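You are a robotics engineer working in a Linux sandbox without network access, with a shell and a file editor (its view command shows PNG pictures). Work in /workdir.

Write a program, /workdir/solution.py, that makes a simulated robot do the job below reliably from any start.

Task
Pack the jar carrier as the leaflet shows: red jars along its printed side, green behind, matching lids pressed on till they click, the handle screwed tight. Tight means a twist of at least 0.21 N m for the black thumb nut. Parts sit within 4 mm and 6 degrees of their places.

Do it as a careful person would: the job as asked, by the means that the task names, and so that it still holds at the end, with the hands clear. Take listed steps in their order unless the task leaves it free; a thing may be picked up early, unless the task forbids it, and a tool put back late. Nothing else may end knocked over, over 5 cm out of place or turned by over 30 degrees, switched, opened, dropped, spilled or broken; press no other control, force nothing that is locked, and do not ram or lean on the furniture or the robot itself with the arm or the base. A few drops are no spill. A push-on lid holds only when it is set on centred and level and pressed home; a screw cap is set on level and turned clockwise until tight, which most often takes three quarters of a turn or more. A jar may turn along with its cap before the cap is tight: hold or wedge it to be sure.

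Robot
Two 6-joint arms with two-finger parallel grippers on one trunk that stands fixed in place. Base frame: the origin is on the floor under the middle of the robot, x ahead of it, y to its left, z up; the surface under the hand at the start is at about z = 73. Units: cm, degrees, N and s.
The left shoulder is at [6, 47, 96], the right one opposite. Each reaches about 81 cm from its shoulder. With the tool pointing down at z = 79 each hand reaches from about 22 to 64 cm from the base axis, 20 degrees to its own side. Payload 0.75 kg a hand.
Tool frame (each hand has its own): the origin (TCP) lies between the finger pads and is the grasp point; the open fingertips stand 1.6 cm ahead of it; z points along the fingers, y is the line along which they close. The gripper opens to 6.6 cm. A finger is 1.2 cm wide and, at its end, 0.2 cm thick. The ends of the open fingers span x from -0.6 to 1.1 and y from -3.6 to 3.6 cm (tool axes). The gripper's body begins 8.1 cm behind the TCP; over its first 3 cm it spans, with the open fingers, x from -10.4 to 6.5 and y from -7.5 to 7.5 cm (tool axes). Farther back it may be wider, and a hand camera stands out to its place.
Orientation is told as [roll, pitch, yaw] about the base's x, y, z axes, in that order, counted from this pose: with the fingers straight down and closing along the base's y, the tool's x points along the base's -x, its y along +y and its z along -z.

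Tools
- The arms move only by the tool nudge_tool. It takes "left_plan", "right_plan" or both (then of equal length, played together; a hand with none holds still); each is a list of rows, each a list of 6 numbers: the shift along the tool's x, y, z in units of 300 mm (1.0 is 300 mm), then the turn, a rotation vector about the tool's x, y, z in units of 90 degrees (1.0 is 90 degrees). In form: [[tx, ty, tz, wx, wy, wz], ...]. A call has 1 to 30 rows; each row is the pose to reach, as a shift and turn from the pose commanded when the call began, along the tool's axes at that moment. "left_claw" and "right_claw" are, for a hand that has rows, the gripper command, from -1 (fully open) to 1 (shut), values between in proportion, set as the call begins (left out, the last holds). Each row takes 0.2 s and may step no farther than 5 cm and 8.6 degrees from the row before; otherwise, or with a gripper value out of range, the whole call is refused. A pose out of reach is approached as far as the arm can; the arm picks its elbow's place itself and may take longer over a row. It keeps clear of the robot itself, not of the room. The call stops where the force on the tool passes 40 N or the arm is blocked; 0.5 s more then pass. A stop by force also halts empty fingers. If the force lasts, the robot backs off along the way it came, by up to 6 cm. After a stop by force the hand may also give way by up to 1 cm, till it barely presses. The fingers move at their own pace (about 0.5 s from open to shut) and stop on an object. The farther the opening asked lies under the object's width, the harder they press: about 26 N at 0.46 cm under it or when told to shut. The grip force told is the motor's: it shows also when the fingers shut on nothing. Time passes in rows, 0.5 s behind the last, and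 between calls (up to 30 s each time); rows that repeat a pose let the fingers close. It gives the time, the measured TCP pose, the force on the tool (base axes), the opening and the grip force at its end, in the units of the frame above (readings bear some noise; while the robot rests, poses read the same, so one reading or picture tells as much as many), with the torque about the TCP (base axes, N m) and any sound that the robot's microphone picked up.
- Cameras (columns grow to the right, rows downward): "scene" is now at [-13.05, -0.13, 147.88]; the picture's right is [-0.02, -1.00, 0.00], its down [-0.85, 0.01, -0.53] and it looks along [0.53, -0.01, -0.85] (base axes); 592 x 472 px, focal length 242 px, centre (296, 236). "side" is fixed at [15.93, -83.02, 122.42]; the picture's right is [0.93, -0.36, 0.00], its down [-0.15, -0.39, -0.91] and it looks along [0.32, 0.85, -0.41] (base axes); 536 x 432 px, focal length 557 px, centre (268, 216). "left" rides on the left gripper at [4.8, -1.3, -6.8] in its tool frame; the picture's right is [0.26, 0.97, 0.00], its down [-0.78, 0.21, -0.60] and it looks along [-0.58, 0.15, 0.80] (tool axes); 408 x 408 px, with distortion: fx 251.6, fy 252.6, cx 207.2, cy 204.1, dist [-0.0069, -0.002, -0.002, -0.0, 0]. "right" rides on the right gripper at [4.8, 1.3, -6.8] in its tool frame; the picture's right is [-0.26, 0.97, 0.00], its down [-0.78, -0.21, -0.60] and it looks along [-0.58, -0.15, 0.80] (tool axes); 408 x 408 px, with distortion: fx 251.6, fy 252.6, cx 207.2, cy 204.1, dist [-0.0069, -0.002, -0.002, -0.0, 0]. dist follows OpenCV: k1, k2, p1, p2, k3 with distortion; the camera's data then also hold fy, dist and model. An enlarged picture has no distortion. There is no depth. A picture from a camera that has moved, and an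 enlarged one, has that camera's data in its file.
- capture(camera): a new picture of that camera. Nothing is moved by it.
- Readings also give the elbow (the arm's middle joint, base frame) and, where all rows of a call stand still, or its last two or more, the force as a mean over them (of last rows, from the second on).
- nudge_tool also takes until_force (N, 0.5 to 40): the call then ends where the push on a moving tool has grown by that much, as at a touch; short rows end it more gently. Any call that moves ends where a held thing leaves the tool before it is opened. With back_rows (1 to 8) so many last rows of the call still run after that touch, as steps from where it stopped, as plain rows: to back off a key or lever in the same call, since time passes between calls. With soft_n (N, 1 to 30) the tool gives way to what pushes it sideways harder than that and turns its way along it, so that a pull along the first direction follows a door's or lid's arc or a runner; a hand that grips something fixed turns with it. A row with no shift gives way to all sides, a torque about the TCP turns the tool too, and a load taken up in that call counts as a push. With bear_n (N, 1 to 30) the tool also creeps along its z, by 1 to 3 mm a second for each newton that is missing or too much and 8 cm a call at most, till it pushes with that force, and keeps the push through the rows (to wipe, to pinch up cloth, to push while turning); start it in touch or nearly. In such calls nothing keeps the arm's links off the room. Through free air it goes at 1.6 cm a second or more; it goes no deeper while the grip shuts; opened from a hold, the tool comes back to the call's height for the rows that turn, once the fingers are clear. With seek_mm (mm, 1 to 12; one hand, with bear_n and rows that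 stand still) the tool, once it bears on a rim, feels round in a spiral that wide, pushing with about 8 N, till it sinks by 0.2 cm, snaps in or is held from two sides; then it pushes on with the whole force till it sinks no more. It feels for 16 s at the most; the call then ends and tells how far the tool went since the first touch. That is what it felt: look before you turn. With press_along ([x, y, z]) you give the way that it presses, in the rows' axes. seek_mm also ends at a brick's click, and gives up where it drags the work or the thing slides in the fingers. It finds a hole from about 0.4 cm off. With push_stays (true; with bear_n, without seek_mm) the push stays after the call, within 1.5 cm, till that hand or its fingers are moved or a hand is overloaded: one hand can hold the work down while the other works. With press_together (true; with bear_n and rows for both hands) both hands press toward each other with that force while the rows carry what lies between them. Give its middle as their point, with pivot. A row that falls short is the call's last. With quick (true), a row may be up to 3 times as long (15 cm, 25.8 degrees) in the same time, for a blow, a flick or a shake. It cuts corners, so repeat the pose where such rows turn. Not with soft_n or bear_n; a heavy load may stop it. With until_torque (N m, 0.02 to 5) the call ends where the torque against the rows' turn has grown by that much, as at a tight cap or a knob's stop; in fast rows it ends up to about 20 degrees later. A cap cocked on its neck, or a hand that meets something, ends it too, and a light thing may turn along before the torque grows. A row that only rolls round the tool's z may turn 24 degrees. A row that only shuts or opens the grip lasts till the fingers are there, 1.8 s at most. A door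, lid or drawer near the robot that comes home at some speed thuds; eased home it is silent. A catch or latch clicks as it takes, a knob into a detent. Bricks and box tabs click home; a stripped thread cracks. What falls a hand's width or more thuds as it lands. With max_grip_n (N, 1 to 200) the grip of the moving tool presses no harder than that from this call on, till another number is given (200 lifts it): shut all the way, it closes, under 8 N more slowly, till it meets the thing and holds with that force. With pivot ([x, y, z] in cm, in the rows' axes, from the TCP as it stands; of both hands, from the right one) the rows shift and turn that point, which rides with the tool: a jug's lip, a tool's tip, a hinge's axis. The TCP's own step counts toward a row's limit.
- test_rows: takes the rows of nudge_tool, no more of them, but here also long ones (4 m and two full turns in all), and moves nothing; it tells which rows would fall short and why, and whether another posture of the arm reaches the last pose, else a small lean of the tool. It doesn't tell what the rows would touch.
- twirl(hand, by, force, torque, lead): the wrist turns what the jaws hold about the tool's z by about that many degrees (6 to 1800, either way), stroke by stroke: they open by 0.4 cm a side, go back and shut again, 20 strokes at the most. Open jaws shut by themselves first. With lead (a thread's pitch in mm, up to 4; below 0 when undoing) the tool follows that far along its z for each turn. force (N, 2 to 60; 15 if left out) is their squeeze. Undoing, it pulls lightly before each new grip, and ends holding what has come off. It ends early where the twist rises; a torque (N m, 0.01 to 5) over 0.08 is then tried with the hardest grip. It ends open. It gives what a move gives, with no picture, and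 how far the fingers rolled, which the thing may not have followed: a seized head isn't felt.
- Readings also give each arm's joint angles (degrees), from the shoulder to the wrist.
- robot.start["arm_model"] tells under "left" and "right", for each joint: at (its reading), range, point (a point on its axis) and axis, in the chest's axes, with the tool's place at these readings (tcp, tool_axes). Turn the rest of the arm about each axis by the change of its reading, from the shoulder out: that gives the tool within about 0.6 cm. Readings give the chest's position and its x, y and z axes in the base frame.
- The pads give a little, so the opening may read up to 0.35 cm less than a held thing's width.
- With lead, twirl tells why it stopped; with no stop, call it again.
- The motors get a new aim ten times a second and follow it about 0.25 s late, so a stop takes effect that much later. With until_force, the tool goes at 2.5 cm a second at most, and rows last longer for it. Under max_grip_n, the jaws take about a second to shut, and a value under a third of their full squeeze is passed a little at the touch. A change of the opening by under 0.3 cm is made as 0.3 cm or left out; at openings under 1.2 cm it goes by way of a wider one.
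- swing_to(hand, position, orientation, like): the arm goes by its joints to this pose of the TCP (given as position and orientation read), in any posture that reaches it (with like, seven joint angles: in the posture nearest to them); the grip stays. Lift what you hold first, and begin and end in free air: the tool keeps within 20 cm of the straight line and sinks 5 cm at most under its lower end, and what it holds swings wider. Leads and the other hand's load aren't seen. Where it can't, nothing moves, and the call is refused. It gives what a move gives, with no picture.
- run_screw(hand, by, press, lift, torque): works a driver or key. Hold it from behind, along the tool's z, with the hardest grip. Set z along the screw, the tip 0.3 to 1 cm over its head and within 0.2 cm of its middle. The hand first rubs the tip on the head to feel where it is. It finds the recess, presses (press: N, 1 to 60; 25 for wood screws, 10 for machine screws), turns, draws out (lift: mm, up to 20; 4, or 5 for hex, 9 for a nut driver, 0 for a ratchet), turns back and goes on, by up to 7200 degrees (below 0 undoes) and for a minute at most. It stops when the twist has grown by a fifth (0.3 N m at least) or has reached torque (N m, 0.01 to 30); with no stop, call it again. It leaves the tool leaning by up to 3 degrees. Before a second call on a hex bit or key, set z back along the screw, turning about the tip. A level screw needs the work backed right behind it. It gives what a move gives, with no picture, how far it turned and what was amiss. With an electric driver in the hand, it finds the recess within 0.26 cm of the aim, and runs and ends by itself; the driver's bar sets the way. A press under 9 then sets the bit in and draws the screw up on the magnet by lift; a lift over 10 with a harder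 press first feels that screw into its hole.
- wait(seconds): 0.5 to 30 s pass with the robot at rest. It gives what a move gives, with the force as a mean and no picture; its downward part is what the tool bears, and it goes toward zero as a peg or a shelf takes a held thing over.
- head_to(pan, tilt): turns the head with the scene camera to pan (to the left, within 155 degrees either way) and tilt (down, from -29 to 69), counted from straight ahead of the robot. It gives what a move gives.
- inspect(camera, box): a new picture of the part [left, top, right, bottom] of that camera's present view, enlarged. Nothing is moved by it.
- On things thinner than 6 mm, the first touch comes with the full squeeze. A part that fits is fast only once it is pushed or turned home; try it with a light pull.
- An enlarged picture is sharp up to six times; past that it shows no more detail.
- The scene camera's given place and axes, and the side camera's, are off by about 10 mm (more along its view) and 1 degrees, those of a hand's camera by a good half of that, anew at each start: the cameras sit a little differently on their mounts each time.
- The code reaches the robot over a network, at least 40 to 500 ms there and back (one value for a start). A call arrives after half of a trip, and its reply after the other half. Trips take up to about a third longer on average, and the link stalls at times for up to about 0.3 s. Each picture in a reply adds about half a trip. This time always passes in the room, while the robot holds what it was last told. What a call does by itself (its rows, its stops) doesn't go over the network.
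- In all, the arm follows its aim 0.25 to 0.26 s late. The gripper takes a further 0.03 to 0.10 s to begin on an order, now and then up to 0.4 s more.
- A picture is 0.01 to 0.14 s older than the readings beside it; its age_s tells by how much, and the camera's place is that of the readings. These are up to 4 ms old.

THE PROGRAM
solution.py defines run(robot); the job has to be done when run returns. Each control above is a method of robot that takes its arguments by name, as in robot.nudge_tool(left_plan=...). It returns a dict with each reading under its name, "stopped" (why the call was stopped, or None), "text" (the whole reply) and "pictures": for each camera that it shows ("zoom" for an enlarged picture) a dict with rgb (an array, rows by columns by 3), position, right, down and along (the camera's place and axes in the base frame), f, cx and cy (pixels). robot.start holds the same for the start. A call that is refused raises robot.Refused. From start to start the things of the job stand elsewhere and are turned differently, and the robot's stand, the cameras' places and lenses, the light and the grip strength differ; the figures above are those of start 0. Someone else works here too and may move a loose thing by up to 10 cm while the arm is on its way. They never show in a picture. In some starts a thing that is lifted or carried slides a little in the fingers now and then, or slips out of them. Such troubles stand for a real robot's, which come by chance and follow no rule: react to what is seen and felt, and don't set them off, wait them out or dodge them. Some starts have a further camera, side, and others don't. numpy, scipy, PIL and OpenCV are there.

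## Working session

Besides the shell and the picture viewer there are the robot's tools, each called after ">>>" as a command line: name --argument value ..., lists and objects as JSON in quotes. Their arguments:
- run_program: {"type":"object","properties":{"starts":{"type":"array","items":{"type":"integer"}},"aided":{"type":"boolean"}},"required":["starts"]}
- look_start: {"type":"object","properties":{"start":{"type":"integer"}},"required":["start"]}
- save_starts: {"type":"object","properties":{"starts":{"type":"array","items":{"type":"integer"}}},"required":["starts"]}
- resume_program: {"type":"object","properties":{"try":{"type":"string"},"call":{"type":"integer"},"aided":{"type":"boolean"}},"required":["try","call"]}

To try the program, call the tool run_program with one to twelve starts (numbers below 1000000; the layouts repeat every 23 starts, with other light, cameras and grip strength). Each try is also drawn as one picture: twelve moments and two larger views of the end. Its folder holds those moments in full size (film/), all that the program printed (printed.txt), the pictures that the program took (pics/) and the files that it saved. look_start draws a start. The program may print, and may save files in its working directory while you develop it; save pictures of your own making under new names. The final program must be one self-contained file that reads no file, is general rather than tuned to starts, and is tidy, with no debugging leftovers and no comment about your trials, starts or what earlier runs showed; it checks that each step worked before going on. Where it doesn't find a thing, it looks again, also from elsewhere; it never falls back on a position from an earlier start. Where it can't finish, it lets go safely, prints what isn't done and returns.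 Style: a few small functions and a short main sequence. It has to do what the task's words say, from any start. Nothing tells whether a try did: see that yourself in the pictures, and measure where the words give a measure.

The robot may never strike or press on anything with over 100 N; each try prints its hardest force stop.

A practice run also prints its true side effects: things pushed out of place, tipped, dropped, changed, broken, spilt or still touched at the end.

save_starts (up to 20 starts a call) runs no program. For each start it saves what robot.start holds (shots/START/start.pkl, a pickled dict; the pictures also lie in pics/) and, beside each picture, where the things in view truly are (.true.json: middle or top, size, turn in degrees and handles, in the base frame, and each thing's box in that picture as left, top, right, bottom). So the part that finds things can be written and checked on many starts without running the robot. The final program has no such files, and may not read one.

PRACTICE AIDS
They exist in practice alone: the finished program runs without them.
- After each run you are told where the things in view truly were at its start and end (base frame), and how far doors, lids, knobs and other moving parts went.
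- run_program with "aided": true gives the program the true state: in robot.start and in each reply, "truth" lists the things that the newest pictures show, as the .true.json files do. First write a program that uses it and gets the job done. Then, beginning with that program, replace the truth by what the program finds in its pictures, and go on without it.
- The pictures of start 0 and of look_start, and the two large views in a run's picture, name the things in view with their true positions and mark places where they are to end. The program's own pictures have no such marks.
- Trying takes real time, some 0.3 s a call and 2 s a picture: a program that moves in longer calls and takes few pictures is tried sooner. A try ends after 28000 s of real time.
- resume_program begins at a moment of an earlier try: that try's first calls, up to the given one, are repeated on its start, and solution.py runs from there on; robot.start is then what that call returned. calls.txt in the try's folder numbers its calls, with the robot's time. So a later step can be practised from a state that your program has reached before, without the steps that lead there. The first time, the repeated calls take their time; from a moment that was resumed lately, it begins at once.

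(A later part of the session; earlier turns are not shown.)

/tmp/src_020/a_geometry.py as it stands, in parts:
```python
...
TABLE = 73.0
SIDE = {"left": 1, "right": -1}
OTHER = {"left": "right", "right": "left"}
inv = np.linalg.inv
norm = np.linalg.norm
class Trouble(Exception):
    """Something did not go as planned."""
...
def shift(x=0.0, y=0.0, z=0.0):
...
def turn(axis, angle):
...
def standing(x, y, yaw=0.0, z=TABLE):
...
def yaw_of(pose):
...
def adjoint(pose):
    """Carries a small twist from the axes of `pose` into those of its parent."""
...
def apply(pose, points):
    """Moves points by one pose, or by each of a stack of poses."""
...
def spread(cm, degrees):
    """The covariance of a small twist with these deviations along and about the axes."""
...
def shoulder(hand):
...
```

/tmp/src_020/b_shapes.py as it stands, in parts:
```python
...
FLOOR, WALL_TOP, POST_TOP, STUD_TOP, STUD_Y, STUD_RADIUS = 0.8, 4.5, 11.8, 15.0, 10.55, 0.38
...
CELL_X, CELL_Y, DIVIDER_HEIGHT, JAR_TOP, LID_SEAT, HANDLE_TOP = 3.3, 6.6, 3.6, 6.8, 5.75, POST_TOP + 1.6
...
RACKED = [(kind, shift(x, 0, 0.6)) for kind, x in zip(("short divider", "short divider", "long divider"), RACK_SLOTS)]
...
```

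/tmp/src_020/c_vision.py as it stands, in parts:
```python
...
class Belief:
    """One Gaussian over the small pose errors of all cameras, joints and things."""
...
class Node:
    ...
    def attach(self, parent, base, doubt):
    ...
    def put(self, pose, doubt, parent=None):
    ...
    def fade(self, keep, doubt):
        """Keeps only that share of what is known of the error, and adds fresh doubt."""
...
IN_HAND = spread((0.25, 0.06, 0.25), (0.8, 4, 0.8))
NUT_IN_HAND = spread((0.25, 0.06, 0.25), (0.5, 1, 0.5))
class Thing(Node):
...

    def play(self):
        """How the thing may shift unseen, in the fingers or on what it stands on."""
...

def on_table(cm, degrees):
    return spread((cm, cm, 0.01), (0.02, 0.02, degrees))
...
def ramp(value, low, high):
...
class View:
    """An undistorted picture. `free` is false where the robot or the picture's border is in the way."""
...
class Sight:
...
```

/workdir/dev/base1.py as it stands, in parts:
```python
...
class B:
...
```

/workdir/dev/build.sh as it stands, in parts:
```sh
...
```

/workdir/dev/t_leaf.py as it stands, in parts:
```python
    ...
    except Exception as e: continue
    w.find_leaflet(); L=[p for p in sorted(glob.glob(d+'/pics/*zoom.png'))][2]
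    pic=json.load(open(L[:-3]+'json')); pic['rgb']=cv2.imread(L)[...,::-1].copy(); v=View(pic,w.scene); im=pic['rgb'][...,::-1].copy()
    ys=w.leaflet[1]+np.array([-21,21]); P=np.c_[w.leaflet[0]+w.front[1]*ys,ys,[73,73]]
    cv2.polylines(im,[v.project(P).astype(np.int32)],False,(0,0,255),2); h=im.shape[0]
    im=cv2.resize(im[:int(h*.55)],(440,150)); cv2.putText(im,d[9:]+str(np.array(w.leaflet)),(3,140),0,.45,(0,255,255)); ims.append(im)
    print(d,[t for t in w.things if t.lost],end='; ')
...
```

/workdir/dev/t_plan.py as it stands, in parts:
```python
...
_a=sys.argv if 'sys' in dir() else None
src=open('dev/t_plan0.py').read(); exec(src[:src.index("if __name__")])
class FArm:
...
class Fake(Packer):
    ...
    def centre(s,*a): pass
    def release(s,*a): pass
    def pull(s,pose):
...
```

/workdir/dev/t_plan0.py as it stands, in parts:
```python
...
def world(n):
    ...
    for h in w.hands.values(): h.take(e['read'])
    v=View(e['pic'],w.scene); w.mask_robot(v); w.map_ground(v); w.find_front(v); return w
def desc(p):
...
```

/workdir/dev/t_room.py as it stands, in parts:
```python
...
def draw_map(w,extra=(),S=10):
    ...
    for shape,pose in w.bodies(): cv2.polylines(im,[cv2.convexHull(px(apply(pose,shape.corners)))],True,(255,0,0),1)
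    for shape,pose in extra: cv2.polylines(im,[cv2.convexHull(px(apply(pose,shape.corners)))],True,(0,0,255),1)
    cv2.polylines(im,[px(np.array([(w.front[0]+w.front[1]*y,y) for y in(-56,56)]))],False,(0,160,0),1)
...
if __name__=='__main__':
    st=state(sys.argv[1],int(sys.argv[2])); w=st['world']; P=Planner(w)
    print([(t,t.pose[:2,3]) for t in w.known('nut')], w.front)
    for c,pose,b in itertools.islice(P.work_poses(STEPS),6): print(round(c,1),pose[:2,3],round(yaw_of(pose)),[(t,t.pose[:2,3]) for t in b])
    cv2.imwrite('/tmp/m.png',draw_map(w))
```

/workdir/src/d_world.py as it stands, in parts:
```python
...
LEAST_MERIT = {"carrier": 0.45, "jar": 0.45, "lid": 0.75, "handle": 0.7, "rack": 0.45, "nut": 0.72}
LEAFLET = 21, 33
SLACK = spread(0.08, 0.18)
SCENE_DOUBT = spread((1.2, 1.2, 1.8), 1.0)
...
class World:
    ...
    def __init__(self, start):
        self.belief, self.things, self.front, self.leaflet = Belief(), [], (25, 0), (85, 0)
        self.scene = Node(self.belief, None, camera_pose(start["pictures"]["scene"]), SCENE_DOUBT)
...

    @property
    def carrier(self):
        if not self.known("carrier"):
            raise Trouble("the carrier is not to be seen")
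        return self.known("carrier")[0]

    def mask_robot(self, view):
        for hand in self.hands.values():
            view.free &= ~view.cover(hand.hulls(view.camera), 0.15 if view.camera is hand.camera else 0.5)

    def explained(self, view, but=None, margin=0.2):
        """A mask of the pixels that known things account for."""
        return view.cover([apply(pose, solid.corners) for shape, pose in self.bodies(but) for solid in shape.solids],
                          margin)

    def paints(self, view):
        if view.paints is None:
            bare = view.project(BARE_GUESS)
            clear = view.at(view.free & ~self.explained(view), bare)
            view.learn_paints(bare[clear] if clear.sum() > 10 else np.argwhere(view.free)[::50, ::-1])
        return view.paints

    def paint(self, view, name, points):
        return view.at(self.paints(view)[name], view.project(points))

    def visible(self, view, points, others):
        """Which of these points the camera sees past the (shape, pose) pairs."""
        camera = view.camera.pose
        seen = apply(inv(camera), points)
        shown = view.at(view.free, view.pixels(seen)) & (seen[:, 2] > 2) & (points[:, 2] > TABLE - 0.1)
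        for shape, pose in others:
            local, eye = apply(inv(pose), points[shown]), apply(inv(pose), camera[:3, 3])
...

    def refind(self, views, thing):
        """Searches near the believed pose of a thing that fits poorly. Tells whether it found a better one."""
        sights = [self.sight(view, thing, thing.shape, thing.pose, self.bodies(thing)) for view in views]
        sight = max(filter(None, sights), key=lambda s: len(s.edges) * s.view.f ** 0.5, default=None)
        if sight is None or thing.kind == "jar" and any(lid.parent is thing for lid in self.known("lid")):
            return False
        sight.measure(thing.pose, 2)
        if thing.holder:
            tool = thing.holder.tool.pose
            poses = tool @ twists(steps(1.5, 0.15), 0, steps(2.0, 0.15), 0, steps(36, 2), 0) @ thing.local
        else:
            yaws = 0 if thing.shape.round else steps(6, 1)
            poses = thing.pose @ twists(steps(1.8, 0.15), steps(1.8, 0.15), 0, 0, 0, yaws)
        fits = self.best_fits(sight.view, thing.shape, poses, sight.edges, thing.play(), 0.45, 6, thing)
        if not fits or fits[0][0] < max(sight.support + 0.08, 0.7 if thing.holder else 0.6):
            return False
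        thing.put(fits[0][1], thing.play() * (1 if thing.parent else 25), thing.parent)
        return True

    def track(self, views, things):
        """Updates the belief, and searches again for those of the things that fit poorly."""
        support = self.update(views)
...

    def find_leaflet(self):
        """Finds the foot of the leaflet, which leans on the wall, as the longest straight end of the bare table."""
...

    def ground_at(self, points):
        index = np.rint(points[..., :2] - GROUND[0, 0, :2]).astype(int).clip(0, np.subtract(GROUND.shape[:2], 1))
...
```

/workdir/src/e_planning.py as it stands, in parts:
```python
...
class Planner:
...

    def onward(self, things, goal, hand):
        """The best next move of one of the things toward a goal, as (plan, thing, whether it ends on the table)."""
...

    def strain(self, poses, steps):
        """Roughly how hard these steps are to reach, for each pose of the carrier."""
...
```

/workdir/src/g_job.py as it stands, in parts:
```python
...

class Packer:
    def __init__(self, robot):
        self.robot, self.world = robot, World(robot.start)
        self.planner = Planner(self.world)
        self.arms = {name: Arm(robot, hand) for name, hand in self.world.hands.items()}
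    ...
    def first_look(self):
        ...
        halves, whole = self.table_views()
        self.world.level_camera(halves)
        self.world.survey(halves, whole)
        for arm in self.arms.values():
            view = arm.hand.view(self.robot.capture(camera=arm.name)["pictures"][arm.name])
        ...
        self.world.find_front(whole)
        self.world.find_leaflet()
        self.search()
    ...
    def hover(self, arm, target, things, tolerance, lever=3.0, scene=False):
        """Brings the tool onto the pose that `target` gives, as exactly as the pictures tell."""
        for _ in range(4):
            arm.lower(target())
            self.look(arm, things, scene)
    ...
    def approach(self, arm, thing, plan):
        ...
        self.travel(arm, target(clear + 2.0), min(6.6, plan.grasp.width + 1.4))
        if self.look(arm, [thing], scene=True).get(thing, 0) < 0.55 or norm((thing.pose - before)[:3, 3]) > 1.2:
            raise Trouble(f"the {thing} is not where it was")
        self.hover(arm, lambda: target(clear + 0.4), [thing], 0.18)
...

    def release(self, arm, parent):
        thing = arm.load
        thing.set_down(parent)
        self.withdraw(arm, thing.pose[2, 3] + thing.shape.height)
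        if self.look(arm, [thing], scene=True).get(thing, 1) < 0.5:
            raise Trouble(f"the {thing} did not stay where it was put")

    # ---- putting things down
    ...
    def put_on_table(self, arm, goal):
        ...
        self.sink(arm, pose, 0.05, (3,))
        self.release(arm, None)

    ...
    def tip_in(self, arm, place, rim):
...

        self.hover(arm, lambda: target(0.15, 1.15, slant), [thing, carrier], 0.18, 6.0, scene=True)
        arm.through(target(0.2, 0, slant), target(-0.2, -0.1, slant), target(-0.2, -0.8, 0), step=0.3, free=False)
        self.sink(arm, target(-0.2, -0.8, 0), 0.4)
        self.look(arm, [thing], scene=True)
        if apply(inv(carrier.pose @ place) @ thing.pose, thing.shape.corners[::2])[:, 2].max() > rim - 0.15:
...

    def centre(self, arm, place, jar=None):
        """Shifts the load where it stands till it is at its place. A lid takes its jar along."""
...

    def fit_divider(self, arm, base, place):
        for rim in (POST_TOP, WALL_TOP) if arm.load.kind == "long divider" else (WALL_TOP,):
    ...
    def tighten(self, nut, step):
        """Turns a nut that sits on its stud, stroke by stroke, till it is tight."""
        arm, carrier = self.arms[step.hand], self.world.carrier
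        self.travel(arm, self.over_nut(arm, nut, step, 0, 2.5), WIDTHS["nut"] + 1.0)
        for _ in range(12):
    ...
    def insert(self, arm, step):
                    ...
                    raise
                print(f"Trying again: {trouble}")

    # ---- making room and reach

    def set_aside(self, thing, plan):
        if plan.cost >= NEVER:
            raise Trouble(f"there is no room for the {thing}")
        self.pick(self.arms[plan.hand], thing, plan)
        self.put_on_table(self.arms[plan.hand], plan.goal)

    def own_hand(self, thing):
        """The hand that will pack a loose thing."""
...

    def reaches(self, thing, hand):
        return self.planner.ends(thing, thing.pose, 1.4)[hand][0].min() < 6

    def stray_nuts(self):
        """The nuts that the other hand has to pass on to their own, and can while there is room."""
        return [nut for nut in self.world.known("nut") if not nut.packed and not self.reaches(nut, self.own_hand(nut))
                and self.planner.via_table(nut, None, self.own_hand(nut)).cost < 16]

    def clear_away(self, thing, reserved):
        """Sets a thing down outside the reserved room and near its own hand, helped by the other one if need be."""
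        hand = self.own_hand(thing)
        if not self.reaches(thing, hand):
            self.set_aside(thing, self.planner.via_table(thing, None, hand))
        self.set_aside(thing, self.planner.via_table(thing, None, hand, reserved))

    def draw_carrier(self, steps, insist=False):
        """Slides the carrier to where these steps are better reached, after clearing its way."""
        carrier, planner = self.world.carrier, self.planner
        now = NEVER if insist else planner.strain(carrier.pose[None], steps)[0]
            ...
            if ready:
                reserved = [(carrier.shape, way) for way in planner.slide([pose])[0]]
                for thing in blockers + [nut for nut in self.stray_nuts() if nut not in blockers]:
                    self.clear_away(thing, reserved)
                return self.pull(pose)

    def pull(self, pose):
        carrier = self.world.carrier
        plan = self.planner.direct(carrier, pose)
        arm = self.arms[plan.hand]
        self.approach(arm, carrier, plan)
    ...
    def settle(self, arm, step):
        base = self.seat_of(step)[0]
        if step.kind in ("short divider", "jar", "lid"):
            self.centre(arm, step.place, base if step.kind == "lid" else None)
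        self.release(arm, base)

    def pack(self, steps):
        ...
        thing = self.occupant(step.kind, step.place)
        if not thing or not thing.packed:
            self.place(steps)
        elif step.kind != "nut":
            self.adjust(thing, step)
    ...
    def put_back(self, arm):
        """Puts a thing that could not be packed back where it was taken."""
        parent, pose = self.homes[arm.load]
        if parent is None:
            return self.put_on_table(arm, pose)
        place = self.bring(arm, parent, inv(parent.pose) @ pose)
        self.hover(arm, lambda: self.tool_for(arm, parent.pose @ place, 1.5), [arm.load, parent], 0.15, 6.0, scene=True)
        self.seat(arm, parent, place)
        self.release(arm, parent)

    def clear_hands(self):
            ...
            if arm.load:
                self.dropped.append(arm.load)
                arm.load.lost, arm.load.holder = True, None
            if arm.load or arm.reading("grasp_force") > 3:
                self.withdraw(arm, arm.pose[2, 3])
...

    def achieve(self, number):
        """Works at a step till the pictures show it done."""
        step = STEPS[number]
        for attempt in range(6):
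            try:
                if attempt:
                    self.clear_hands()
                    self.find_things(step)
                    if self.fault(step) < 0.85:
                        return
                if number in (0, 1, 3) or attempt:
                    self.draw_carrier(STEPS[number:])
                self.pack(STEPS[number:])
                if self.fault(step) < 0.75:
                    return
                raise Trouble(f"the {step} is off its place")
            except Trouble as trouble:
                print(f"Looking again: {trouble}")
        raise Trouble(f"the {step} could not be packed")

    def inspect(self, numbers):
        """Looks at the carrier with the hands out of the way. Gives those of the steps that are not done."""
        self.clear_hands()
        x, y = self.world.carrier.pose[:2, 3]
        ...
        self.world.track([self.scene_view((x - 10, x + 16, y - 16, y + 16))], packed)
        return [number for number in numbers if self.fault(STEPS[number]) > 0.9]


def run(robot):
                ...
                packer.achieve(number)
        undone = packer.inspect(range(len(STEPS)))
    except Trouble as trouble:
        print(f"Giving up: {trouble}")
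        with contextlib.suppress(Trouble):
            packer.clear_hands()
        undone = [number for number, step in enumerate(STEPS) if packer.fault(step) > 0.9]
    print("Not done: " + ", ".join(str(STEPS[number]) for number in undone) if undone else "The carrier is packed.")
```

View /tmp/m.png

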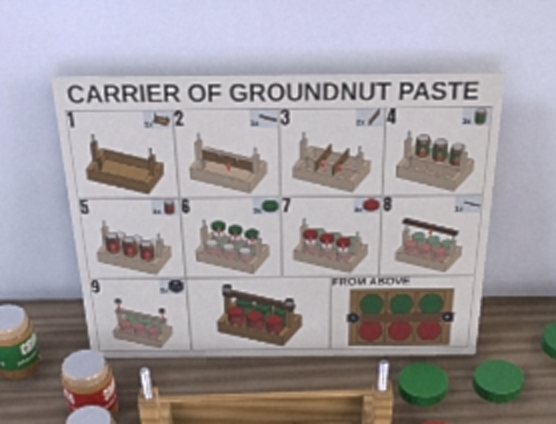

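```bash
cd /workdir && cat > /tmp/l.py <<'E'
exec(open('dev/tools.py').read())
w=state('020_start12',0)['world']; L='runs/020_start12/pics/008_zoom.png'
pic=json.load(open(L[:-3]+'json')); pic['rgb']=cv2.imread(L)[...,::-1].copy(); v=View(pic,w.scene)
C=w.scene.pose
def ray(u,vv): return C[:3,:3]@np.r_[(np.array([148+u/2,vv/2])-v.centre)/v.f,1]
F=[C[:3,3]+d*(73-C[2,3])/d[2] for d in (ray(90,358),ray(475,354))]; W=norm(F[0]-F[1]); print(F,W,w.front)
a,b=ray(52,76),ray(503,72); b=b*a[2]/b[2]; s=W/norm(a-b); print(C[:3,3]+s*a,C[:3,3]+s*b)
E
python3 /tmp/l.py
```

```text
[array([68.576, 23.502, 73.   ]), array([ 69.348, -18.857,  73.   ])] 42.366306963908634 (np.float64(32.55), np.float64(-0.06))
[ 76.223  23.639 101.998] [ 76.964 -18.721 101.998]
```

```bash
cd /workdir && cat > /tmp/e.py <<'E'
exec(open('dev/sub.py').read())
between('src/d_world.py','    def find_leaflet(self):','    def ground_at(','''    def find_leaflet(self, view):
        """Finds the leaflet, which leans on the wall, as a board of dense print with a plain surround."""
        slopes = np.hypot(*np.gradient(view.image.mean(2)))
        busy = ramp(cv2.blur(slopes, (5, 5)), 0.01, 0.05)
        board = np.array([(0, y, z) for y in range(-24, 25) for z in range(14, 33)], float)
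        inside = np.minimum(LEAFLET[0] - np.abs(board[:, 1]), LEAFLET[1] - board[:, 2])
        poses = twists(np.arange(60, 80, 0.5), np.arange(-25, 26), TABLE, 0, 0, steps(6, 3)) @ turn("y", LEAFLET_LEAN)
        shown = view.at(busy, view.project(apply(poses, board)))
        self.leaflet = poses[(shown[:, (inside > 1) & (inside < 4)].mean(1) - shown[:, inside < 0].mean(1)).argmax()]
        for thing in self.known():
            thing.lost = self.before_leaflet(thing.pose[:3, 3]) < 0

    def before_leaflet(self, points):
        """How far the points are clear of the leaflet and the room behind it, at the least."""
        local = apply(inv(self.leaflet), points)
        return np.max([-local[..., 0], np.abs(local[..., 1]) - LEAFLET[0], local[..., 2] - LEAFLET[1]], 0)

''')
sub('src/d_world.py','LEAFLET = 21, 33\n','LEAFLET, LEAFLET_LEAN = (21, 30), 15\n',
'self.belief, self.things, self.front, self.leaflet = Belief(), [], (25, 0), (85, 0)','self.belief, self.things, self.leaflet = Belief(), [], standing(85, 0)')
sub('src/g_job.py','find_leaflet()','find_leaflet(whole)')
sub('dev/t_leaf.py','w.find_leaflet(); ','','    ys=w.leaflet[1]+np.array([-21,21]); P=np.c_[w.leaflet[0]+w.front[1]*ys,ys,[73,73]]','    w.find_leaflet(v); P=apply(w.leaflet,[(0,-21,0),(0,21,0),(0,21,30),(0,-21,30)])','],False,(0,0,255),2)','],True,(0,0,255),1)','str(np.array(w.leaflet))','str(w.leaflet[:2,3])')
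sub('dev/t_plan0.py','w.find_front(v); return w','w.find_front(v); w.leaflet=standing(85,0); w.find_leaflet(v); return w')
E
python3 /tmp/e.py; python3 dev/t_leaf.py
```

```text
runs/020_start11 []; runs/020_start12 []; runs/020_start13 []; runs/020_start14 []; runs/020_start15 []; runs/020_start2 []; runs/020_start3 []; runs/020_start4 []; runs/020_start5 []; runs/020_start6 []; runs/020_start7 []; runs/020_start8 []; 
```

View /tmp/m.png

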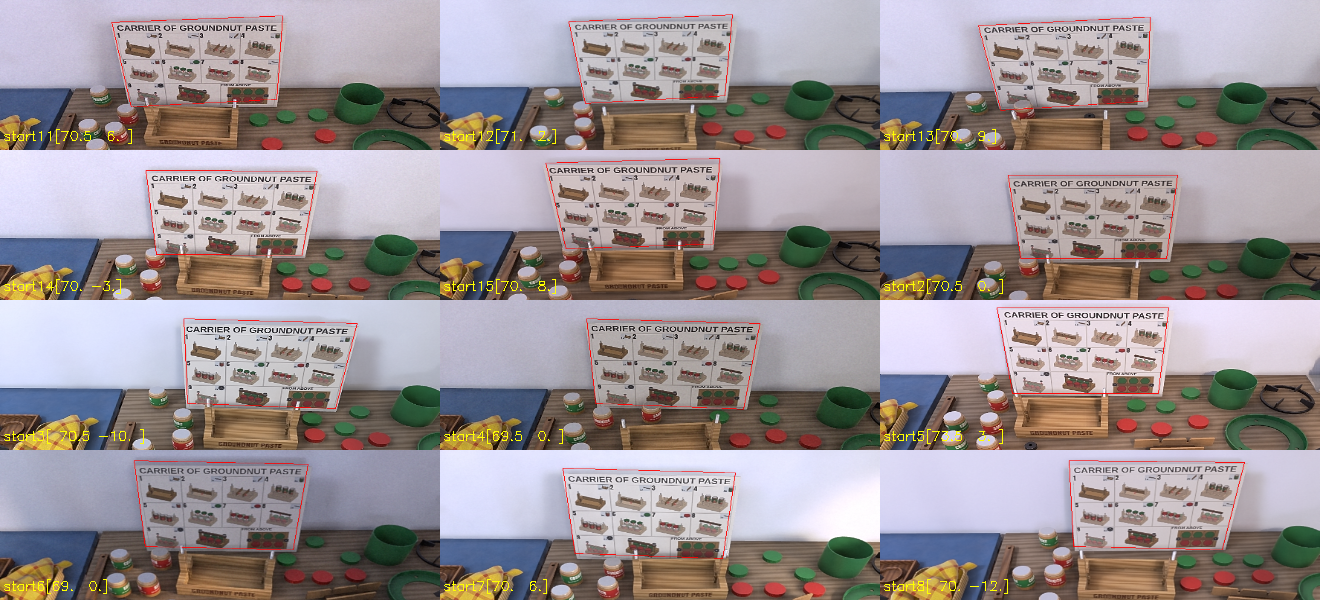

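```bash
cd /workdir && cat > /tmp/e.py <<'E'
exec(open('dev/sub.py').read())
sub('src/d_world.py','(21, 30), 15','(21.5, 31.5), 15','range(14, 33)','range(15, 35)',
'''        for thing in self.known():
            thing.lost = self.before_leaflet(thing.pose[:3, 3]) < 0
''','')
sub('src/g_job.py','''        self.world.find_leaflet(whole)
''','','''        self.world.level_camera(halves)
''','''        self.world.level_camera(halves)
        self.world.find_leaflet(whole)
''')
# --- a lid that is on moves with its jar; seated things are at their height
between('src/c_vision.py','    def play(self):','def on_table(','''    @property
    def body(self):
        """What moves when this thing is pushed: a lid that is on takes its jar along."""
        return self.parent if getattr(self.parent, "kind", "") == "jar" else self

    def play(self):
        """How the thing may shift unseen, in the fingers or on what it stands on."""
        if self.holder:
            carry = adjoint(inv(self.local))
            return carry @ (NUT_IN_HAND if self.kind == "nut" else IN_HAND) @ carry.T
        return on_table(0.25, 0 if self.shape.round else 1.2)

    def loosen(self):
        self.body.fade(1.0, self.play() / 9)

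    def hold(self, hand, local):
        self.holder, self.base = hand, local
        self.attach(hand.tool, local, np.zeros((6, 6)))
        self.fade(0.0, self.play() / 4)

    def set_down(self, parent, level):
        """Takes the thing to be standing where it is let go, at that height."""
        pose, self.holder = self.pose, None
        pose = standing(*pose[:2, 3], yaw_of(pose), level)
        self.put(pose, self.play() + spread((0, 0, 0.04), (0.3, 0.3, 0)) * bool(parent), parent)
        if self.body is not self:
            parent.put(pose @ shift(0, 0, -LID_SEAT), self.play(), parent.parent)
            self.attach(parent, shift(0, 0, LID_SEAT), spread(0.03, (0.3, 0.3, 0)))


''')
between('src/d_world.py','    def refind(self','    def track(','''    def refind(self, views, thing):
        """Searches near the believed pose of a thing that fits poorly. Tells whether it found a better one."""
        sights = [self.sight(view, thing, thing.shape, thing.pose, self.bodies(thing)) for view in views]
        sight = max(filter(None, sights), key=lambda s: len(s.edges) * s.view.f ** 0.5, default=None)
        if sight is None or any(lid.body is thing for lid in self.known("lid") if lid is not thing):
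            return False
        sight.measure(thing.pose, 2)
        if thing.holder:
            pitches = steps(8 if thing.kind == "nut" else 36, 2)
            poses = thing.holder.tool.pose @ twists(steps(1.5, 0.15), 0, steps(2.0, 0.15), 0, pitches, 0) @ thing.local
        else:
            shifts = steps((0.75 if thing.shape.round else 0.15) if thing.packed else 1.8, 0.15)
            poses = thing.pose @ twists(shifts, shifts, 0, 0, 0, 0 if thing.shape.round or thing.packed else steps(6, 1))
        fits = self.best_fits(sight.view, thing.shape, poses, sight.edges, thing.play(), 0.45, 6, thing)
        if not fits or fits[0][0] < max(sight.support + 0.08, 0.7 if thing.holder else 0.6):
            return False
        body = thing.body
        body.put(fits[0][1] @ inv(thing.pose) @ body.pose, thing.play() * (1 if thing.parent else 25), body.parent)
        return True

''')
sub('src/g_job.py',
'''    def release(self, arm, parent):
        thing = arm.load
        thing.set_down(parent)
''','''    def release(self, arm, parent, level):
        thing = arm.load
        thing.set_down(parent, level)
''',
'self.release(arm, None)','self.release(arm, None, TABLE)',
'''        arm.through(target(0.2, 0, slant), target(-0.2, -0.1, slant), target(-0.2, -0.8, 0), step=0.3, free=False)
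        self.sink(arm, target(-0.2, -0.8, 0), 0.4)
''','''        arm.through(target(0.4, 0, slant), target(-0.45, -0.1, slant), target(-0.45, -0.8, 0), step=0.3, free=False)
        self.sink(arm, target(-0.45, -0.8, 0), 0.4)
''','target(0.15, 1.15, slant)','target(0.35, 1.15, slant)',
'''                print(f"Trying again: {trouble}")
''','''                print(f"Trying again: {trouble}")
            if not thing.shape.round:
                self.present(arm)

    def present(self, arm):
        """Shows the side of a long load to the head's camera, to learn how it hangs in the fingers."""
        self.travel(arm, self.tool_for(arm, self.homes[arm.load][1], 8.0))
        arm.load.fade(1.0, arm.load.play())
        self.look(arm, [arm.load], scene=True)
''',
'''        arm, carrier = self.arms[step.hand], self.world.carrier
''','''        carrier = self.world.carrier
        arm = min(self.arms.values(), key=lambda arm: norm(nut.pose[:3, 3] - shoulder(arm.name)))
''',
'''            self.centre(arm, step.place, base if step.kind == "lid" else None)
        self.release(arm, base)
''','''            self.centre(arm, step.place, base if step.kind == "lid" else None)
        self.release(arm, base, arm.load.pose[2, 3] if step.kind == "nut" else pose[2, 3])
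''','''        base = self.seat_of(step)[0]
        if step.kind in''','''        base, pose = self.seat_of(step)
        if step.kind in''',
'''        place = self.bring(arm, parent, inv(parent.pose) @ pose)
''','''        place = self.bring(arm, parent, place)
''','''        parent, pose = self.homes[arm.load]
        if parent is None:
            return self.put_on_table(arm, pose)
''','''        parent, pose = self.homes[arm.load]
        if parent is None:
            return self.put_on_table(arm, pose)
        place = inv(parent.pose) @ pose
        if parent.kind == "rack":
            place = min((slot for _, slot in RACKED), key=lambda slot: norm(slot - place))
''','''        self.release(arm, parent)
''','''        self.release(arm, parent, (parent.pose @ place)[2, 3])
''',
'''        if self.look(arm, [thing], scene=True).get(thing, 0) < 0.55 or norm((thing.pose - before)[:3, 3]) > 1.2:
''','''        rack = [thing.parent] if getattr(thing.parent, "kind", "") == "rack" else []
        if self.look(arm, rack + [thing], scene=True).get(thing, 0) < 0.55 or norm((thing.pose - before)[:3, 3]) > 1.2:
''',
'''                for thing in blockers + [nut for nut in self.stray_nuts() if nut not in blockers]:
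''','''                blockers += [nut for nut in self.stray_nuts() if nut not in blockers]
                for thing in sorted(blockers, key=lambda thing: thing.kind != "nut"):
''',
'''        if not self.reaches(thing, hand):
            self.set_aside(thing, self.planner.via_table(thing, None, hand))
        self.set_aside(thing, self.planner.via_table(thing, None, hand, reserved))
''','''        if not self.reaches(thing, hand) and (plan := self.planner.via_table(thing, None, hand)).cost < 20:
            self.set_aside(thing, plan)
        plan = self.planner.via_table(thing, None, hand, reserved)
        self.set_aside(thing, plan if plan.cost < 30 else self.planner.via_table(thing, None, OTHER[hand], reserved))
''')
between('src/g_job.py','    def centre(self','    def fit_divider(','''    def centre(self, arm, place):
        """Shifts the load where it stands till it is at its place, aiming off by what the arm falls short."""
        thing, carrier, aim = arm.load, self.world.carrier, np.zeros(2)
        for attempt in range(4):
            self.look(arm, [thing])
            goal = min(stances(thing.kind, carrier.pose @ place), key=lambda pose: norm(pose - thing.pose))
            if arm.miss(self.tool_for(arm, goal), 0 if thing.shape.round else 5) < (0.13 if thing.kind == "lid" else 0.2):
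                break
            pose = self.tool_for(arm, shift(*aim) @ goal)
            arm.through(shift(0, 0, 0.3) @ pose, pose, step=0.2, free=False)
            aim = (aim + 0.7 * (goal - thing.pose)[:2, 3]).clip(-0.3, 0.3)
            if thing.kind == "lid":
                jar = self.occupant("jar", shift(0, 0, -LID_SEAT) @ place)
                jar.put(standing(*thing.pose[:2, 3], 0, jar.pose[2, 3]), jar.play(), carrier)

''')
sub('src/g_job.py','self.centre(arm, step.place, base if step.kind == "lid" else None)','self.centre(arm, step.place)','for attempt in range(4):\n            self.look(arm, [thing])','for _ in range(4):\n            self.look(arm, [thing])')
between('src/g_job.py','    def achieve(self','    def inspect(','''    def achieve(self, number):
        """Works at a step till the pictures show it done. It asks for less margin with every attempt."""
        step, stopped = STEPS[number], False
        for attempt, allowed in enumerate(np.linspace(aim_for(step), 1.0, 7)):
            try:
                if stopped:
                    self.clear_hands()
                    self.find_things(step)
                    if self.fault(step) < allowed:
                        return
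                if number in (0, 1, 3) or stopped and self.fault(step) > 2:
                    self.draw_carrier(STEPS[number:])
                self.pack(STEPS[number:])
                stopped = self.fault(step) > 2
                if self.fault(step) < allowed:
                    return
            except Trouble as trouble:
                stopped = True
                print(f"Looking again: {trouble}")
        if self.fault(step) > 2:
            raise Trouble(f"the {step} could not be packed")

''')
sub('src/g_job.py','for attempt, allowed in enumerate(np.linspace(aim_for(step), 1.0, 7)):','for allowed in np.linspace(aim_for(step), 1.0, 7):',
'''        return [number for number in numbers if self.fault(STEPS[number]) > 0.9]
''','''        return [number for number in numbers if self.fault(STEPS[number]) > aim_for(STEPS[number]) + 0.1]
''','''        undone = packer.inspect(range(len(STEPS)))
''','''        packer.clear_hands()
''','''        undone = [number for number, step in enumerate(STEPS) if packer.fault(step) > 0.9]
    print("Not done: " + ", ".join(str(STEPS[number]) for number in undone) if undone else "The carrier is packed.")''',
'''    undone = [str(step) for step in STEPS if packer.fault(step) > 1]
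    print("Not done: " + ", ".join(undone) if undone else "The carrier is packed.")''',
'''

class Packer:
''','''

def aim_for(step):
    """The share of the allowed error that is aimed for. A jar is centred once more by its lid."""
    return 0.55 if step.kind == "lid" else 0.8


class Packer:
''',
'''        if not thing or not thing.packed:
            self.place(steps)
''','''        if not thing or not thing.packed or "divider" in step.kind and self.fault(step) > 2:
            self.place(steps)
''')
E
python3 /tmp/e.py; grep -n "packed" src/g_job.py | cut -c1-150; sed -i 's/def release(s,\*a): pass/def release(s,*a): pass\n    def tighten(s,*a): pass/' dev/t_plan.py; cat dev/par.sh; (python3 dev/t_plan.py 15 3 5 > /tmp/p1 2>&1 & python3 dev/t_plan.py 13 12 6 > /tmp/p2 2>&1; wait; cat /tmp/p1 /tmp/p2 | cut -c1-600)
```

```text
376:        return [nut for nut in self.world.known("nut") if not nut.packed and not self.reaches(nut, self.own_hand(nut))
433:        things = [t for t in self.world.known(step.kind) if t.colour == step.colour and not (t.packed and t in placed)]
439:        if not thing or not thing.packed or step.kind == "nut" and thing.twist < TIGHT:
467:        arm.load.packed = False
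469:        arm.load.packed = True
490:        if not thing or not thing.packed or "divider" in step.kind and self.fault(step) > 2:
498:        """Puts a thing that could not be packed back where it was taken."""
513:            if arm.load and arm.holds(arm.load.kind) and not arm.load.packed:
543:            raise Trouble(f"the {step} could not be packed")
549:        packed = [thing for thing in self.world.known() if thing.packed]
550:        for thing in packed:
552:        self.world.track([self.scene_view((x - 10, x + 16, y - 16, y + 16))], packed)
571:    print("Not done: " + ", ".join(undone) if undone else "The carrier is packed.")
#!/bin/bash
# usage: par.sh script  -> runs on starts 0-19 in two halves
export OMP_NUM_THREADS=1 OPENBLAS_NUM_THREADS=1
python3 $1 0 1 2 3 4 5 6 7 8 9 > /tmp/o1 2>&1 &
python3 $1 10 11 12 13 14 15 16 17 18 19 > /tmp/o2 2>&1; wait; cat /tmp/o1 /tmp/o2 | sed 's/\b0\././g'
Still running in the background as job /tmp/bash_jobs.1000/7bf6bbe9c635 (pid 7588).
```

```bash
cat /tmp/p1 /tmp/p2 | cut -c1-600; kill -- -$(cat /tmp/bash_jobs.1000/7bf6bbe9c635/pid)
```

```text
15 [nut>37,-21 r1.8/27] [nut>33,22 l0.1/0] [jar>35,5 l0.0/0] [jar>34,35 l0.7/8] <C 56,8,1>45,18,1 l2.7/0> l6 l4 l4 l3 l3 l4 l2 l3 l5 [lid>49,-1 r5.4/15] l4 [lid>49,-1 r4.6/21] l4 [lid>49,-1 r7.1/27] l5 r7 <C 45,18,1>43,17,1 l6.1/0> r9 [nut>58,29 l0.7/8] <C 43,17,1>40,13,1 l6.1/0> r8 l5 l1 FAIL the nut can't be brought to its place 535 s
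3 [nut>36,18 l0.5/0] [nut>36,-16 r0.0/0] [jar>52,16 l0.4/0] [jar>39,14 l0.0/0] [jar>60,20 l0.5/8] <C 57,-6,-3>42,-1,-3 r2.9/0> r4 r5 r5 l4 l3 [jar>48,20 l10.3/38] l4 l3 l3 l4 r2 r4 r8 r2 r1 r2 l6 l1 [nut>49,-22 r1.9/15] r1 29 s
5 [nut>40,-28 r1.5/21] [nut>40,35 l0.4/0] [lid>59,-12 r2.6/21] <C 59,8,-1>46,4,-1 l3.1/0> r7 <C 46,4,-1>46,3,-1 l2.2/0> r10 r4 l4 l3 [jar>50,33 l9.9/38] l4 l3 l3 l4 [lid>64,-24 r6.6/27] r4 r9 r11 r2 r3 r4 l6 l1 r1 25 s
13 [jar>44,34 l0.0/0] <C 52,11,-0>41,8,-0 l2.3/0> r7 <C 41,8,-0>41,4,4 l2.2/0> r6 r5 l3 l3 l9 l3 l3 l5 r4 r8 r8 r2 r2 r3 l6 l1 <C 41,4,4>41,7,4 r8.5/0> [nut>35,-9 l14.1/43] r2 47 s
12 [nut>59,-26 r0.5/8] [nut>33,19 l0.3/0] <C 52,4,3>41,0,3 l2.5/0> r4 r5 r4 l4 l3 l6 l3 l3 l4 r7 r5 r7 r2 r1 r2 l6 l1 r1 25 s
6 [nut>37,-18 r0.0/0] [nut>34,29 l0.6/0] [jar>43,18 l0.1/0] <C 53,-1,-7>42,-1,-7 r2.9/0> r4 r6 r5 l4 l3 l4 l3 l3 l3 r5 r5 r8 r2 r1 r3 l6 l1 r5 28 s
bash: kill: (-7588) - No such process
```

```bash
cd /workdir && sed -i "s/^    st=state(sys.argv\[1\],int(sys.argv\[2\])); w=st\['world'\]; P=Planner(w)/    st=state(sys.argv[1],int(sys.argv[2])); w=st['world']; P=Planner(w); vars(w).setdefault('leaflet',standing(70,0))/" dev/t_room.py && sed -i 's/draw_map(w))/draw_map(w,S=7))/' dev/t_room.py && python3 dev/t_room.py 020_start15 0; ls /tmp/wh*.pkl | wc -l
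```

```text
[(nut, array([43.5,  8.7])), (nut, array([42.2, 17.2]))] (np.float64(32.3), np.float64(0.0))
28.8 [45. 18.] 1 [(red jar, array([44.1, 25.5])), (red jar, array([54.5, 24.9])), (nut, array([43.5,  8.7])), (nut, array([42.2, 17.2]))]
29.5 [42. 19.] 1 [(red jar, array([44.1, 25.5])), (red jar, array([54.5, 24.9])), (nut, array([43.5,  8.7])), (nut, array([42.2, 17.2]))]
29.8 [47. 17.] -7 [(red jar, array([44.1, 25.5])), (red jar, array([54.5, 24.9])), (nut, array([43.5,  8.7])), (nut, array([42.2, 17.2]))]
30.0 [43. 17.] -7 [(red jar, array([44.1, 25.5])), (red jar, array([54.5, 24.9])), (nut, array([43.5,  8.7])), (nut, array([42.2, 17.2]))]
30.3 [44. 18.] 13 [(red jar, array([44.1, 25.5])), (red jar, array([54.5, 24.9])), (nut, array([43.5,  8.7])), (nut, array([42.2, 17.2]))]
32.3 [49. 19.] -7 [(red jar, array([44.1, 25.5])), (red jar, array([54.5, 24.9])), (red jar, array([62.6, 25.5])), (nut, array([43.5,  8.7])), (nut, array([42.2, 17.2]))]
20
```

View /tmp/m.png

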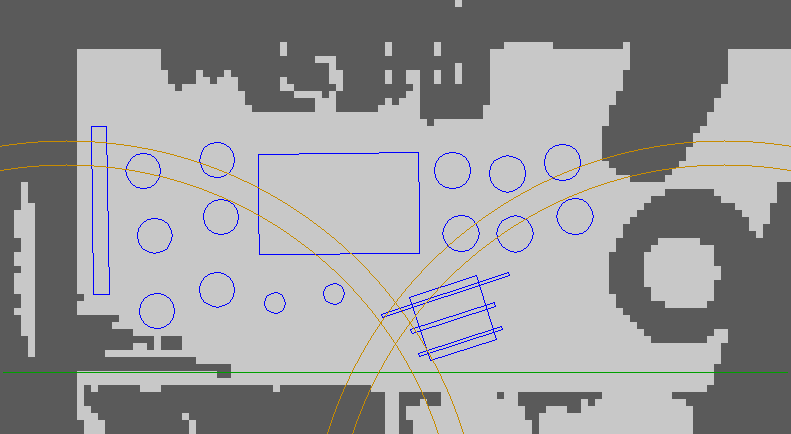

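```bash
cd /workdir && cat > /tmp/e.py <<'E'
exec(open('dev/sub.py').read())
between('src/e_planning.py','    def onward(self','    def strain(','''    def reaches(self, thing, hand):
        return self.ends(thing, thing.pose, 1.4)[hand][0].min() < 6

    def onward(self, things, goal, hand):
        """The best next move of one of the things toward a goal, as (plan, thing, whether it ends on the table)."""
        moves = [(self.direct(thing, goal), thing, False) for thing in things]
        if things and "divider" not in things[0].kind and min(plan.cost for plan, _, _ in moves) > 7:
            goals = self.ends(things[0], goal, 0.8, things[0].kind == "nut")
            hand = min(SIDE, key=lambda name: goals[name][0].min() - 3 * (name == hand))
            thing = min(things, key=lambda thing: norm(thing.pose[:3, 3] - shoulder(hand)))
            if goals[hand][0].min() < NEVER:
                plan = self.via_table(thing, goal, hand)
                if plan.cost > 30 and not self.reaches(thing, hand):
                    plan = self.via_table(thing, None, hand)
                moves.append((plan, thing, True))
        return min(moves, key=lambda move: move[0].cost + 2 * move[2], default=(NO_PLAN, None, False))

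''')
between('src/g_job.py','    def own_hand(self','    def draw_carrier(','''    def own_hand(self, thing, carrier):
        """The hand that will pack a loose thing when the carrier has that pose."""
        if thing.kind != "nut":
            return next(step.hand for step in STEPS if step.kind == thing.kind)
        others = [nut.pose[1, 3] for nut in self.world.known("nut") if nut is not thing]
        stud = apply(carrier, (0, STUD_Y if thing.pose[1, 3] > max(others, default=0) else -STUD_Y, 0))
        return "left" if stud[1] > 0 else "right"

    def pass_on(self, thing, hand):
        """Brings a thing within that hand's reach, if it is not and there is a spot for it."""
        if not self.planner.reaches(thing, hand) and (plan := self.planner.via_table(thing, None, hand)).cost < 18:
            self.set_aside(thing, plan)

    def clear_way(self, pose, blockers):
        """Takes these things out of the carrier's way to a pose. The nuts go to their hands first, while there is room."""
        reserved = [(self.world.carrier.shape, way) for way in self.planner.slide([pose])[0]]
        nuts = [nut for nut in self.world.known("nut") if not nut.packed]
        hands = {thing: self.own_hand(thing, pose) for thing in nuts + blockers}
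        for thing, hand in hands.items():
            before = thing.pose[:2, 3]
            self.pass_on(thing, hand)
            if thing in blockers or norm(thing.pose[:2, 3] - before) > 2:
                plans = (self.planner.via_table(thing, None, name, reserved) for name in (hand, OTHER[hand]))
                self.set_aside(thing, next((plan for plan in plans if plan.cost < 30), NO_PLAN))

''')
sub('src/g_job.py','''                reserved = [(carrier.shape, way) for way in planner.slide([pose])[0]]
                blockers += [nut for nut in self.stray_nuts() if nut not in blockers]
                for thing in sorted(blockers, key=lambda thing: thing.kind != "nut"):
                    self.clear_away(thing, reserved)
''','''                self.clear_way(pose, blockers)
''',
'''        if not thing or not thing.packed or "divider" in step.kind and self.fault(step) > 2:
            self.place(steps)
''','''        if thing and "divider" in step.kind and self.fault(step) > 1.5:
            thing.packed = False
        if not thing or not thing.packed:
            self.place(steps)
''',
'''            raise Trouble(f"the {thing} did not stay where it was put")
''','''            if "divider" in thing.kind:
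                self.give_up_on(thing)
            raise Trouble(f"the {thing} did not stay where it was put")

    def give_up_on(self, thing):
        thing.lost, thing.holder = True, None
        self.dropped.append(thing)
''','''                self.dropped.append(arm.load)
                arm.load.lost, arm.load.holder = True, None
''','''                self.give_up_on(arm.load)
''','for _ in range(4):\n            plan, thing, via_table','for _ in range(5):\n            plan, thing, via_table')
E
python3 /tmp/e.py; sed -i 's/cut -c1-600//' dev/par.sh; timeout 560 dev/par.sh dev/t_plan.py | cut -c1-420
```

```text
0 [nut>36,-37 r0.3/0] [nut>34,27 l0.4/0] [lid>60,-29 r1.0/0] <C 54,-1,-0>41,-1,-0 r3.1/0> r4 r5 r5 l4 l3 l5 l3 l3 l4 r1 r3 r7 r2 r1 r2 l6 l1 r1 21 s
1 [nut>35,21 l0.4/8] [nut>59,-25 r0.2/0] [lid>55,-18 r0.7/0] <C 57,3,-1>41,-1,-1 l3.3/8> r4 r5 r5 l4 l3 [jar>42,26 l9.6/38] l4 l3 l3 l5 r5 r4 r5 r2 r1 r2 l6 l1 r1 22 s
2 [nut>35,28 l0.5/0] [nut>56,-22 r0.3/0] [jar>43,26 l0.1/0] <C 55,0,-6>41,-1,-2 r3.3/8> r4 r5 r5 l4 l3 l4 l3 l3 l5 r2 r2 r4 r2 r1 r2 l6 l1 r1 20 s
3 [nut>36,18 l0.5/0] [nut>36,-16 r0.0/0] [jar>52,16 l0.4/0] [jar>39,14 l0.0/0] [jar>60,20 l0.5/8] <C 57,-6,-3>42,-1,-3 r2.9/0> r4 r5 r5 l4 l3 [jar>48,20 l10.3/38] l4 l3 l3 l4 r2 r4 r8 r2 r1 r2 l6 l1 [nut>49,-22 r1.9/15] r1 29 s
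4 [nut>48,-24 r0.0/0] [jar>39,26 l0.0/0] <C 49,-0,6>41,-1,6 r2.6/0> r4 r5 r5 l4 l3 [jar>51,17 l7.5/33] l4 l3 l3 l6 r2 r4 r6 r2 r1 r3 l6 l1 r1 23 s
5 [nut>40,-28 r1.5/21] [nut>40,35 l0.4/0] [lid>59,-12 r2.6/21] <C 59,8,-1>46,4,-1 l3.1/0> r7 <C 46,4,-1>46,3,-1 l2.2/0> r10 r4 l4 l3 [jar>50,33 l9.9/38] l4 l3 l3 l4 [lid>64,-24 r6.6/27] r4 r9 r11 r2 r3 r4 l6 l1 r1 24 s
6 [nut>37,-18 r0.0/0] [nut>34,29 l0.6/0] [jar>43,18 l0.1/0] <C 53,-1,-7>42,-1,-7 r2.9/0> r4 r6 r5 l4 l3 l4 l3 l3 l3 r5 r5 r8 r2 r1 r3 l6 l1 r5 24 s
7 [nut>36,-36 r0.1/0] [nut>34,27 l1.3/8] <C 57,-3,1>41,-1,1 r3.3/8> r4 r5 r5 l4 l3 l4 l3 l3 l4 r4 r3 r3 r2 r1 r3 l6 l1 r1 20 s
8 [nut>35,24 l2.2/0] [nut>36,-19 r0.3/0] [jar>42,15 l0.0/0] <C 53,-5,-2>41,-1,-2 r2.5/0> r4 r5 r5 l4 l3 [jar>36,17 l9.5/43] l4 l3 l3 l5 r3 r3 r3 r2 r1 r2 l6 l1 r1 25 s
9 [nut>48,-24 r0.0/0] <C 52,5,0>41,3,0 l2.3/0> r5 r6 r4 l3 l2 l5 l3 l3 l4 r3 r3 r7 r2 r2 r5 l5 l1 r1 18 s
10 [jar>42,17 l0.0/0] <C 54,-2,-2>41,-1,-2 r3.0/0> r4 r5 r5 l4 l3 l6 l3 l3 l4 r2 r3 r5 r2 r1 r3 l6 l3 [nut>51,-21 r4.1/33] r1 20 s
11 [jar>36,36 l0.0/0] [lid>57,-19 r1.7/8] <C 57,9,-2>41,8,-2 l2.6/0> r7 l9 r5 <C 41,8,-2>41,4,-2 l2.4/0> l3 l3 l8 l2 l3 l4 r7 r4 r4 r2 r2 r4 l5 l1 r1 24 s
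12 [nut>59,-26 r0.5/8] [nut>33,19 l0.3/0] <C 52,4,3>41,0,3 l2.5/0> r4 r5 r4 l4 l3 l6 l3 l3 l4 r7 r5 r7 r2 r1 r2 l6 l1 r1 19 s
13 [jar>44,34 l0.0/0] <C 52,11,-0>41,8,-0 l2.3/0> r7 <C 41,8,-0>41,4,4 l2.2/0> r6 r5 l3 l3 l9 l3 l3 l5 r4 r8 r8 r2 r2 r3 l6 l1 <C 41,4,4>41,7,4 r8.5/0> [nut>35,-9 l14.1/43] r2 42 s
14 [nut>34,16 l2.0/15] [nut>34,-31 r0.0/0] <C 58,-1,-5>41,-1,-5 r3.5/21> r4 r5 r5 l4 l3 l4 l3 l3 l5 r3 r3 r6 r2 r1 r3 l6 l1 r1 20 s
15 [nut>35,19 l0.1/0] [nut>34,8 l0.1/0] [jar>34,35 l0.0/0] [jar>36,2 l0.7/8] <C 56,8,1>45,18,1 l2.9/0> l6 l4 l4 l3 l3 l4 l2 l3 l5 [lid>36,1 r4.1/27] l2 [lid>36,1 r2.3/21] l1 [lid>36,1 r2.9/15] l2 r7 [lid>36,1 r1.7/8] l1 [lid>36,1 r2.1/0] l2 l5 l4 l6 36 s
16 [nut>35,27 l0.3/0] [nut>36,-34 r0.1/0] <C 51,-1,9>42,-1,9 r2.8/8> r4 r5 r4 l4 l3 l4 l3 l3 l5 r3 r2 r6 r2 r1 r2 l6 l1 r1 20 s
17 [nut>36,-19 r0.0/0] [nut>36,16 l0.6/0] <C 53,-2,4>41,-1,4 r2.9/0> r4 r5 r5 l4 l3 [jar>50,24 l9.8/43] l4 l3 l3 l4 r5 r3 r8 r2 r1 r3 l6 l4 r1 25 s
18 [nut>35,14 l0.4/8] [nut>40,-17 r0.1/0] <C 57,0,4>42,-1,4 l3.5/21> r4 r5 r4 l4 l3 [jar>44,24 l4.5/15] l4 l3 l3 l4 r3 r4 r5 r2 r1 r2 l6 l4 [nut>50,-21 r3.4/21] r1 24 s
19 [nut>34,19 l0.4/8] [nut>48,-22 r0.0/0] [jar>36,27 l0.0/0] <C 53,-1,4>40,-1,4 r2.9/0> r4 r5 r5 l4 l3 l6 l3 l3 l4 r4 r3 r6 r2 r1 r3 l6 l1 r1 22 s
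```

```bash
cd /workdir && export OMP_NUM_THREADS=1 OPENBLAS_NUM_THREADS=1 && dev/build.sh - 0 99 && (timeout 500 python3 dev/smoke.py 9 > /tmp/s1 2>&1 & timeout 500 python3 dev/smoke.py 10 40 75 130 > /tmp/s2 2>&1; wait; tail -5 /tmp/s1 /tmp/s2 | cut -c1-300)
```

```text
2196 solution.pytail: option used in invalid context -- 5
```

```bash
for f in /tmp/s1 /tmp/s2; do tail -n 8 $f | cut -c1-300; done
```

```text
The carrier is packed.
calls 487 sim 481.0 real 41
Looking again: the held thing left the tool
Looking again: the held thing left the tool
Looking again: the held thing left the tool
The carrier is packed.
calls 539 sim 533.0 real 49
```

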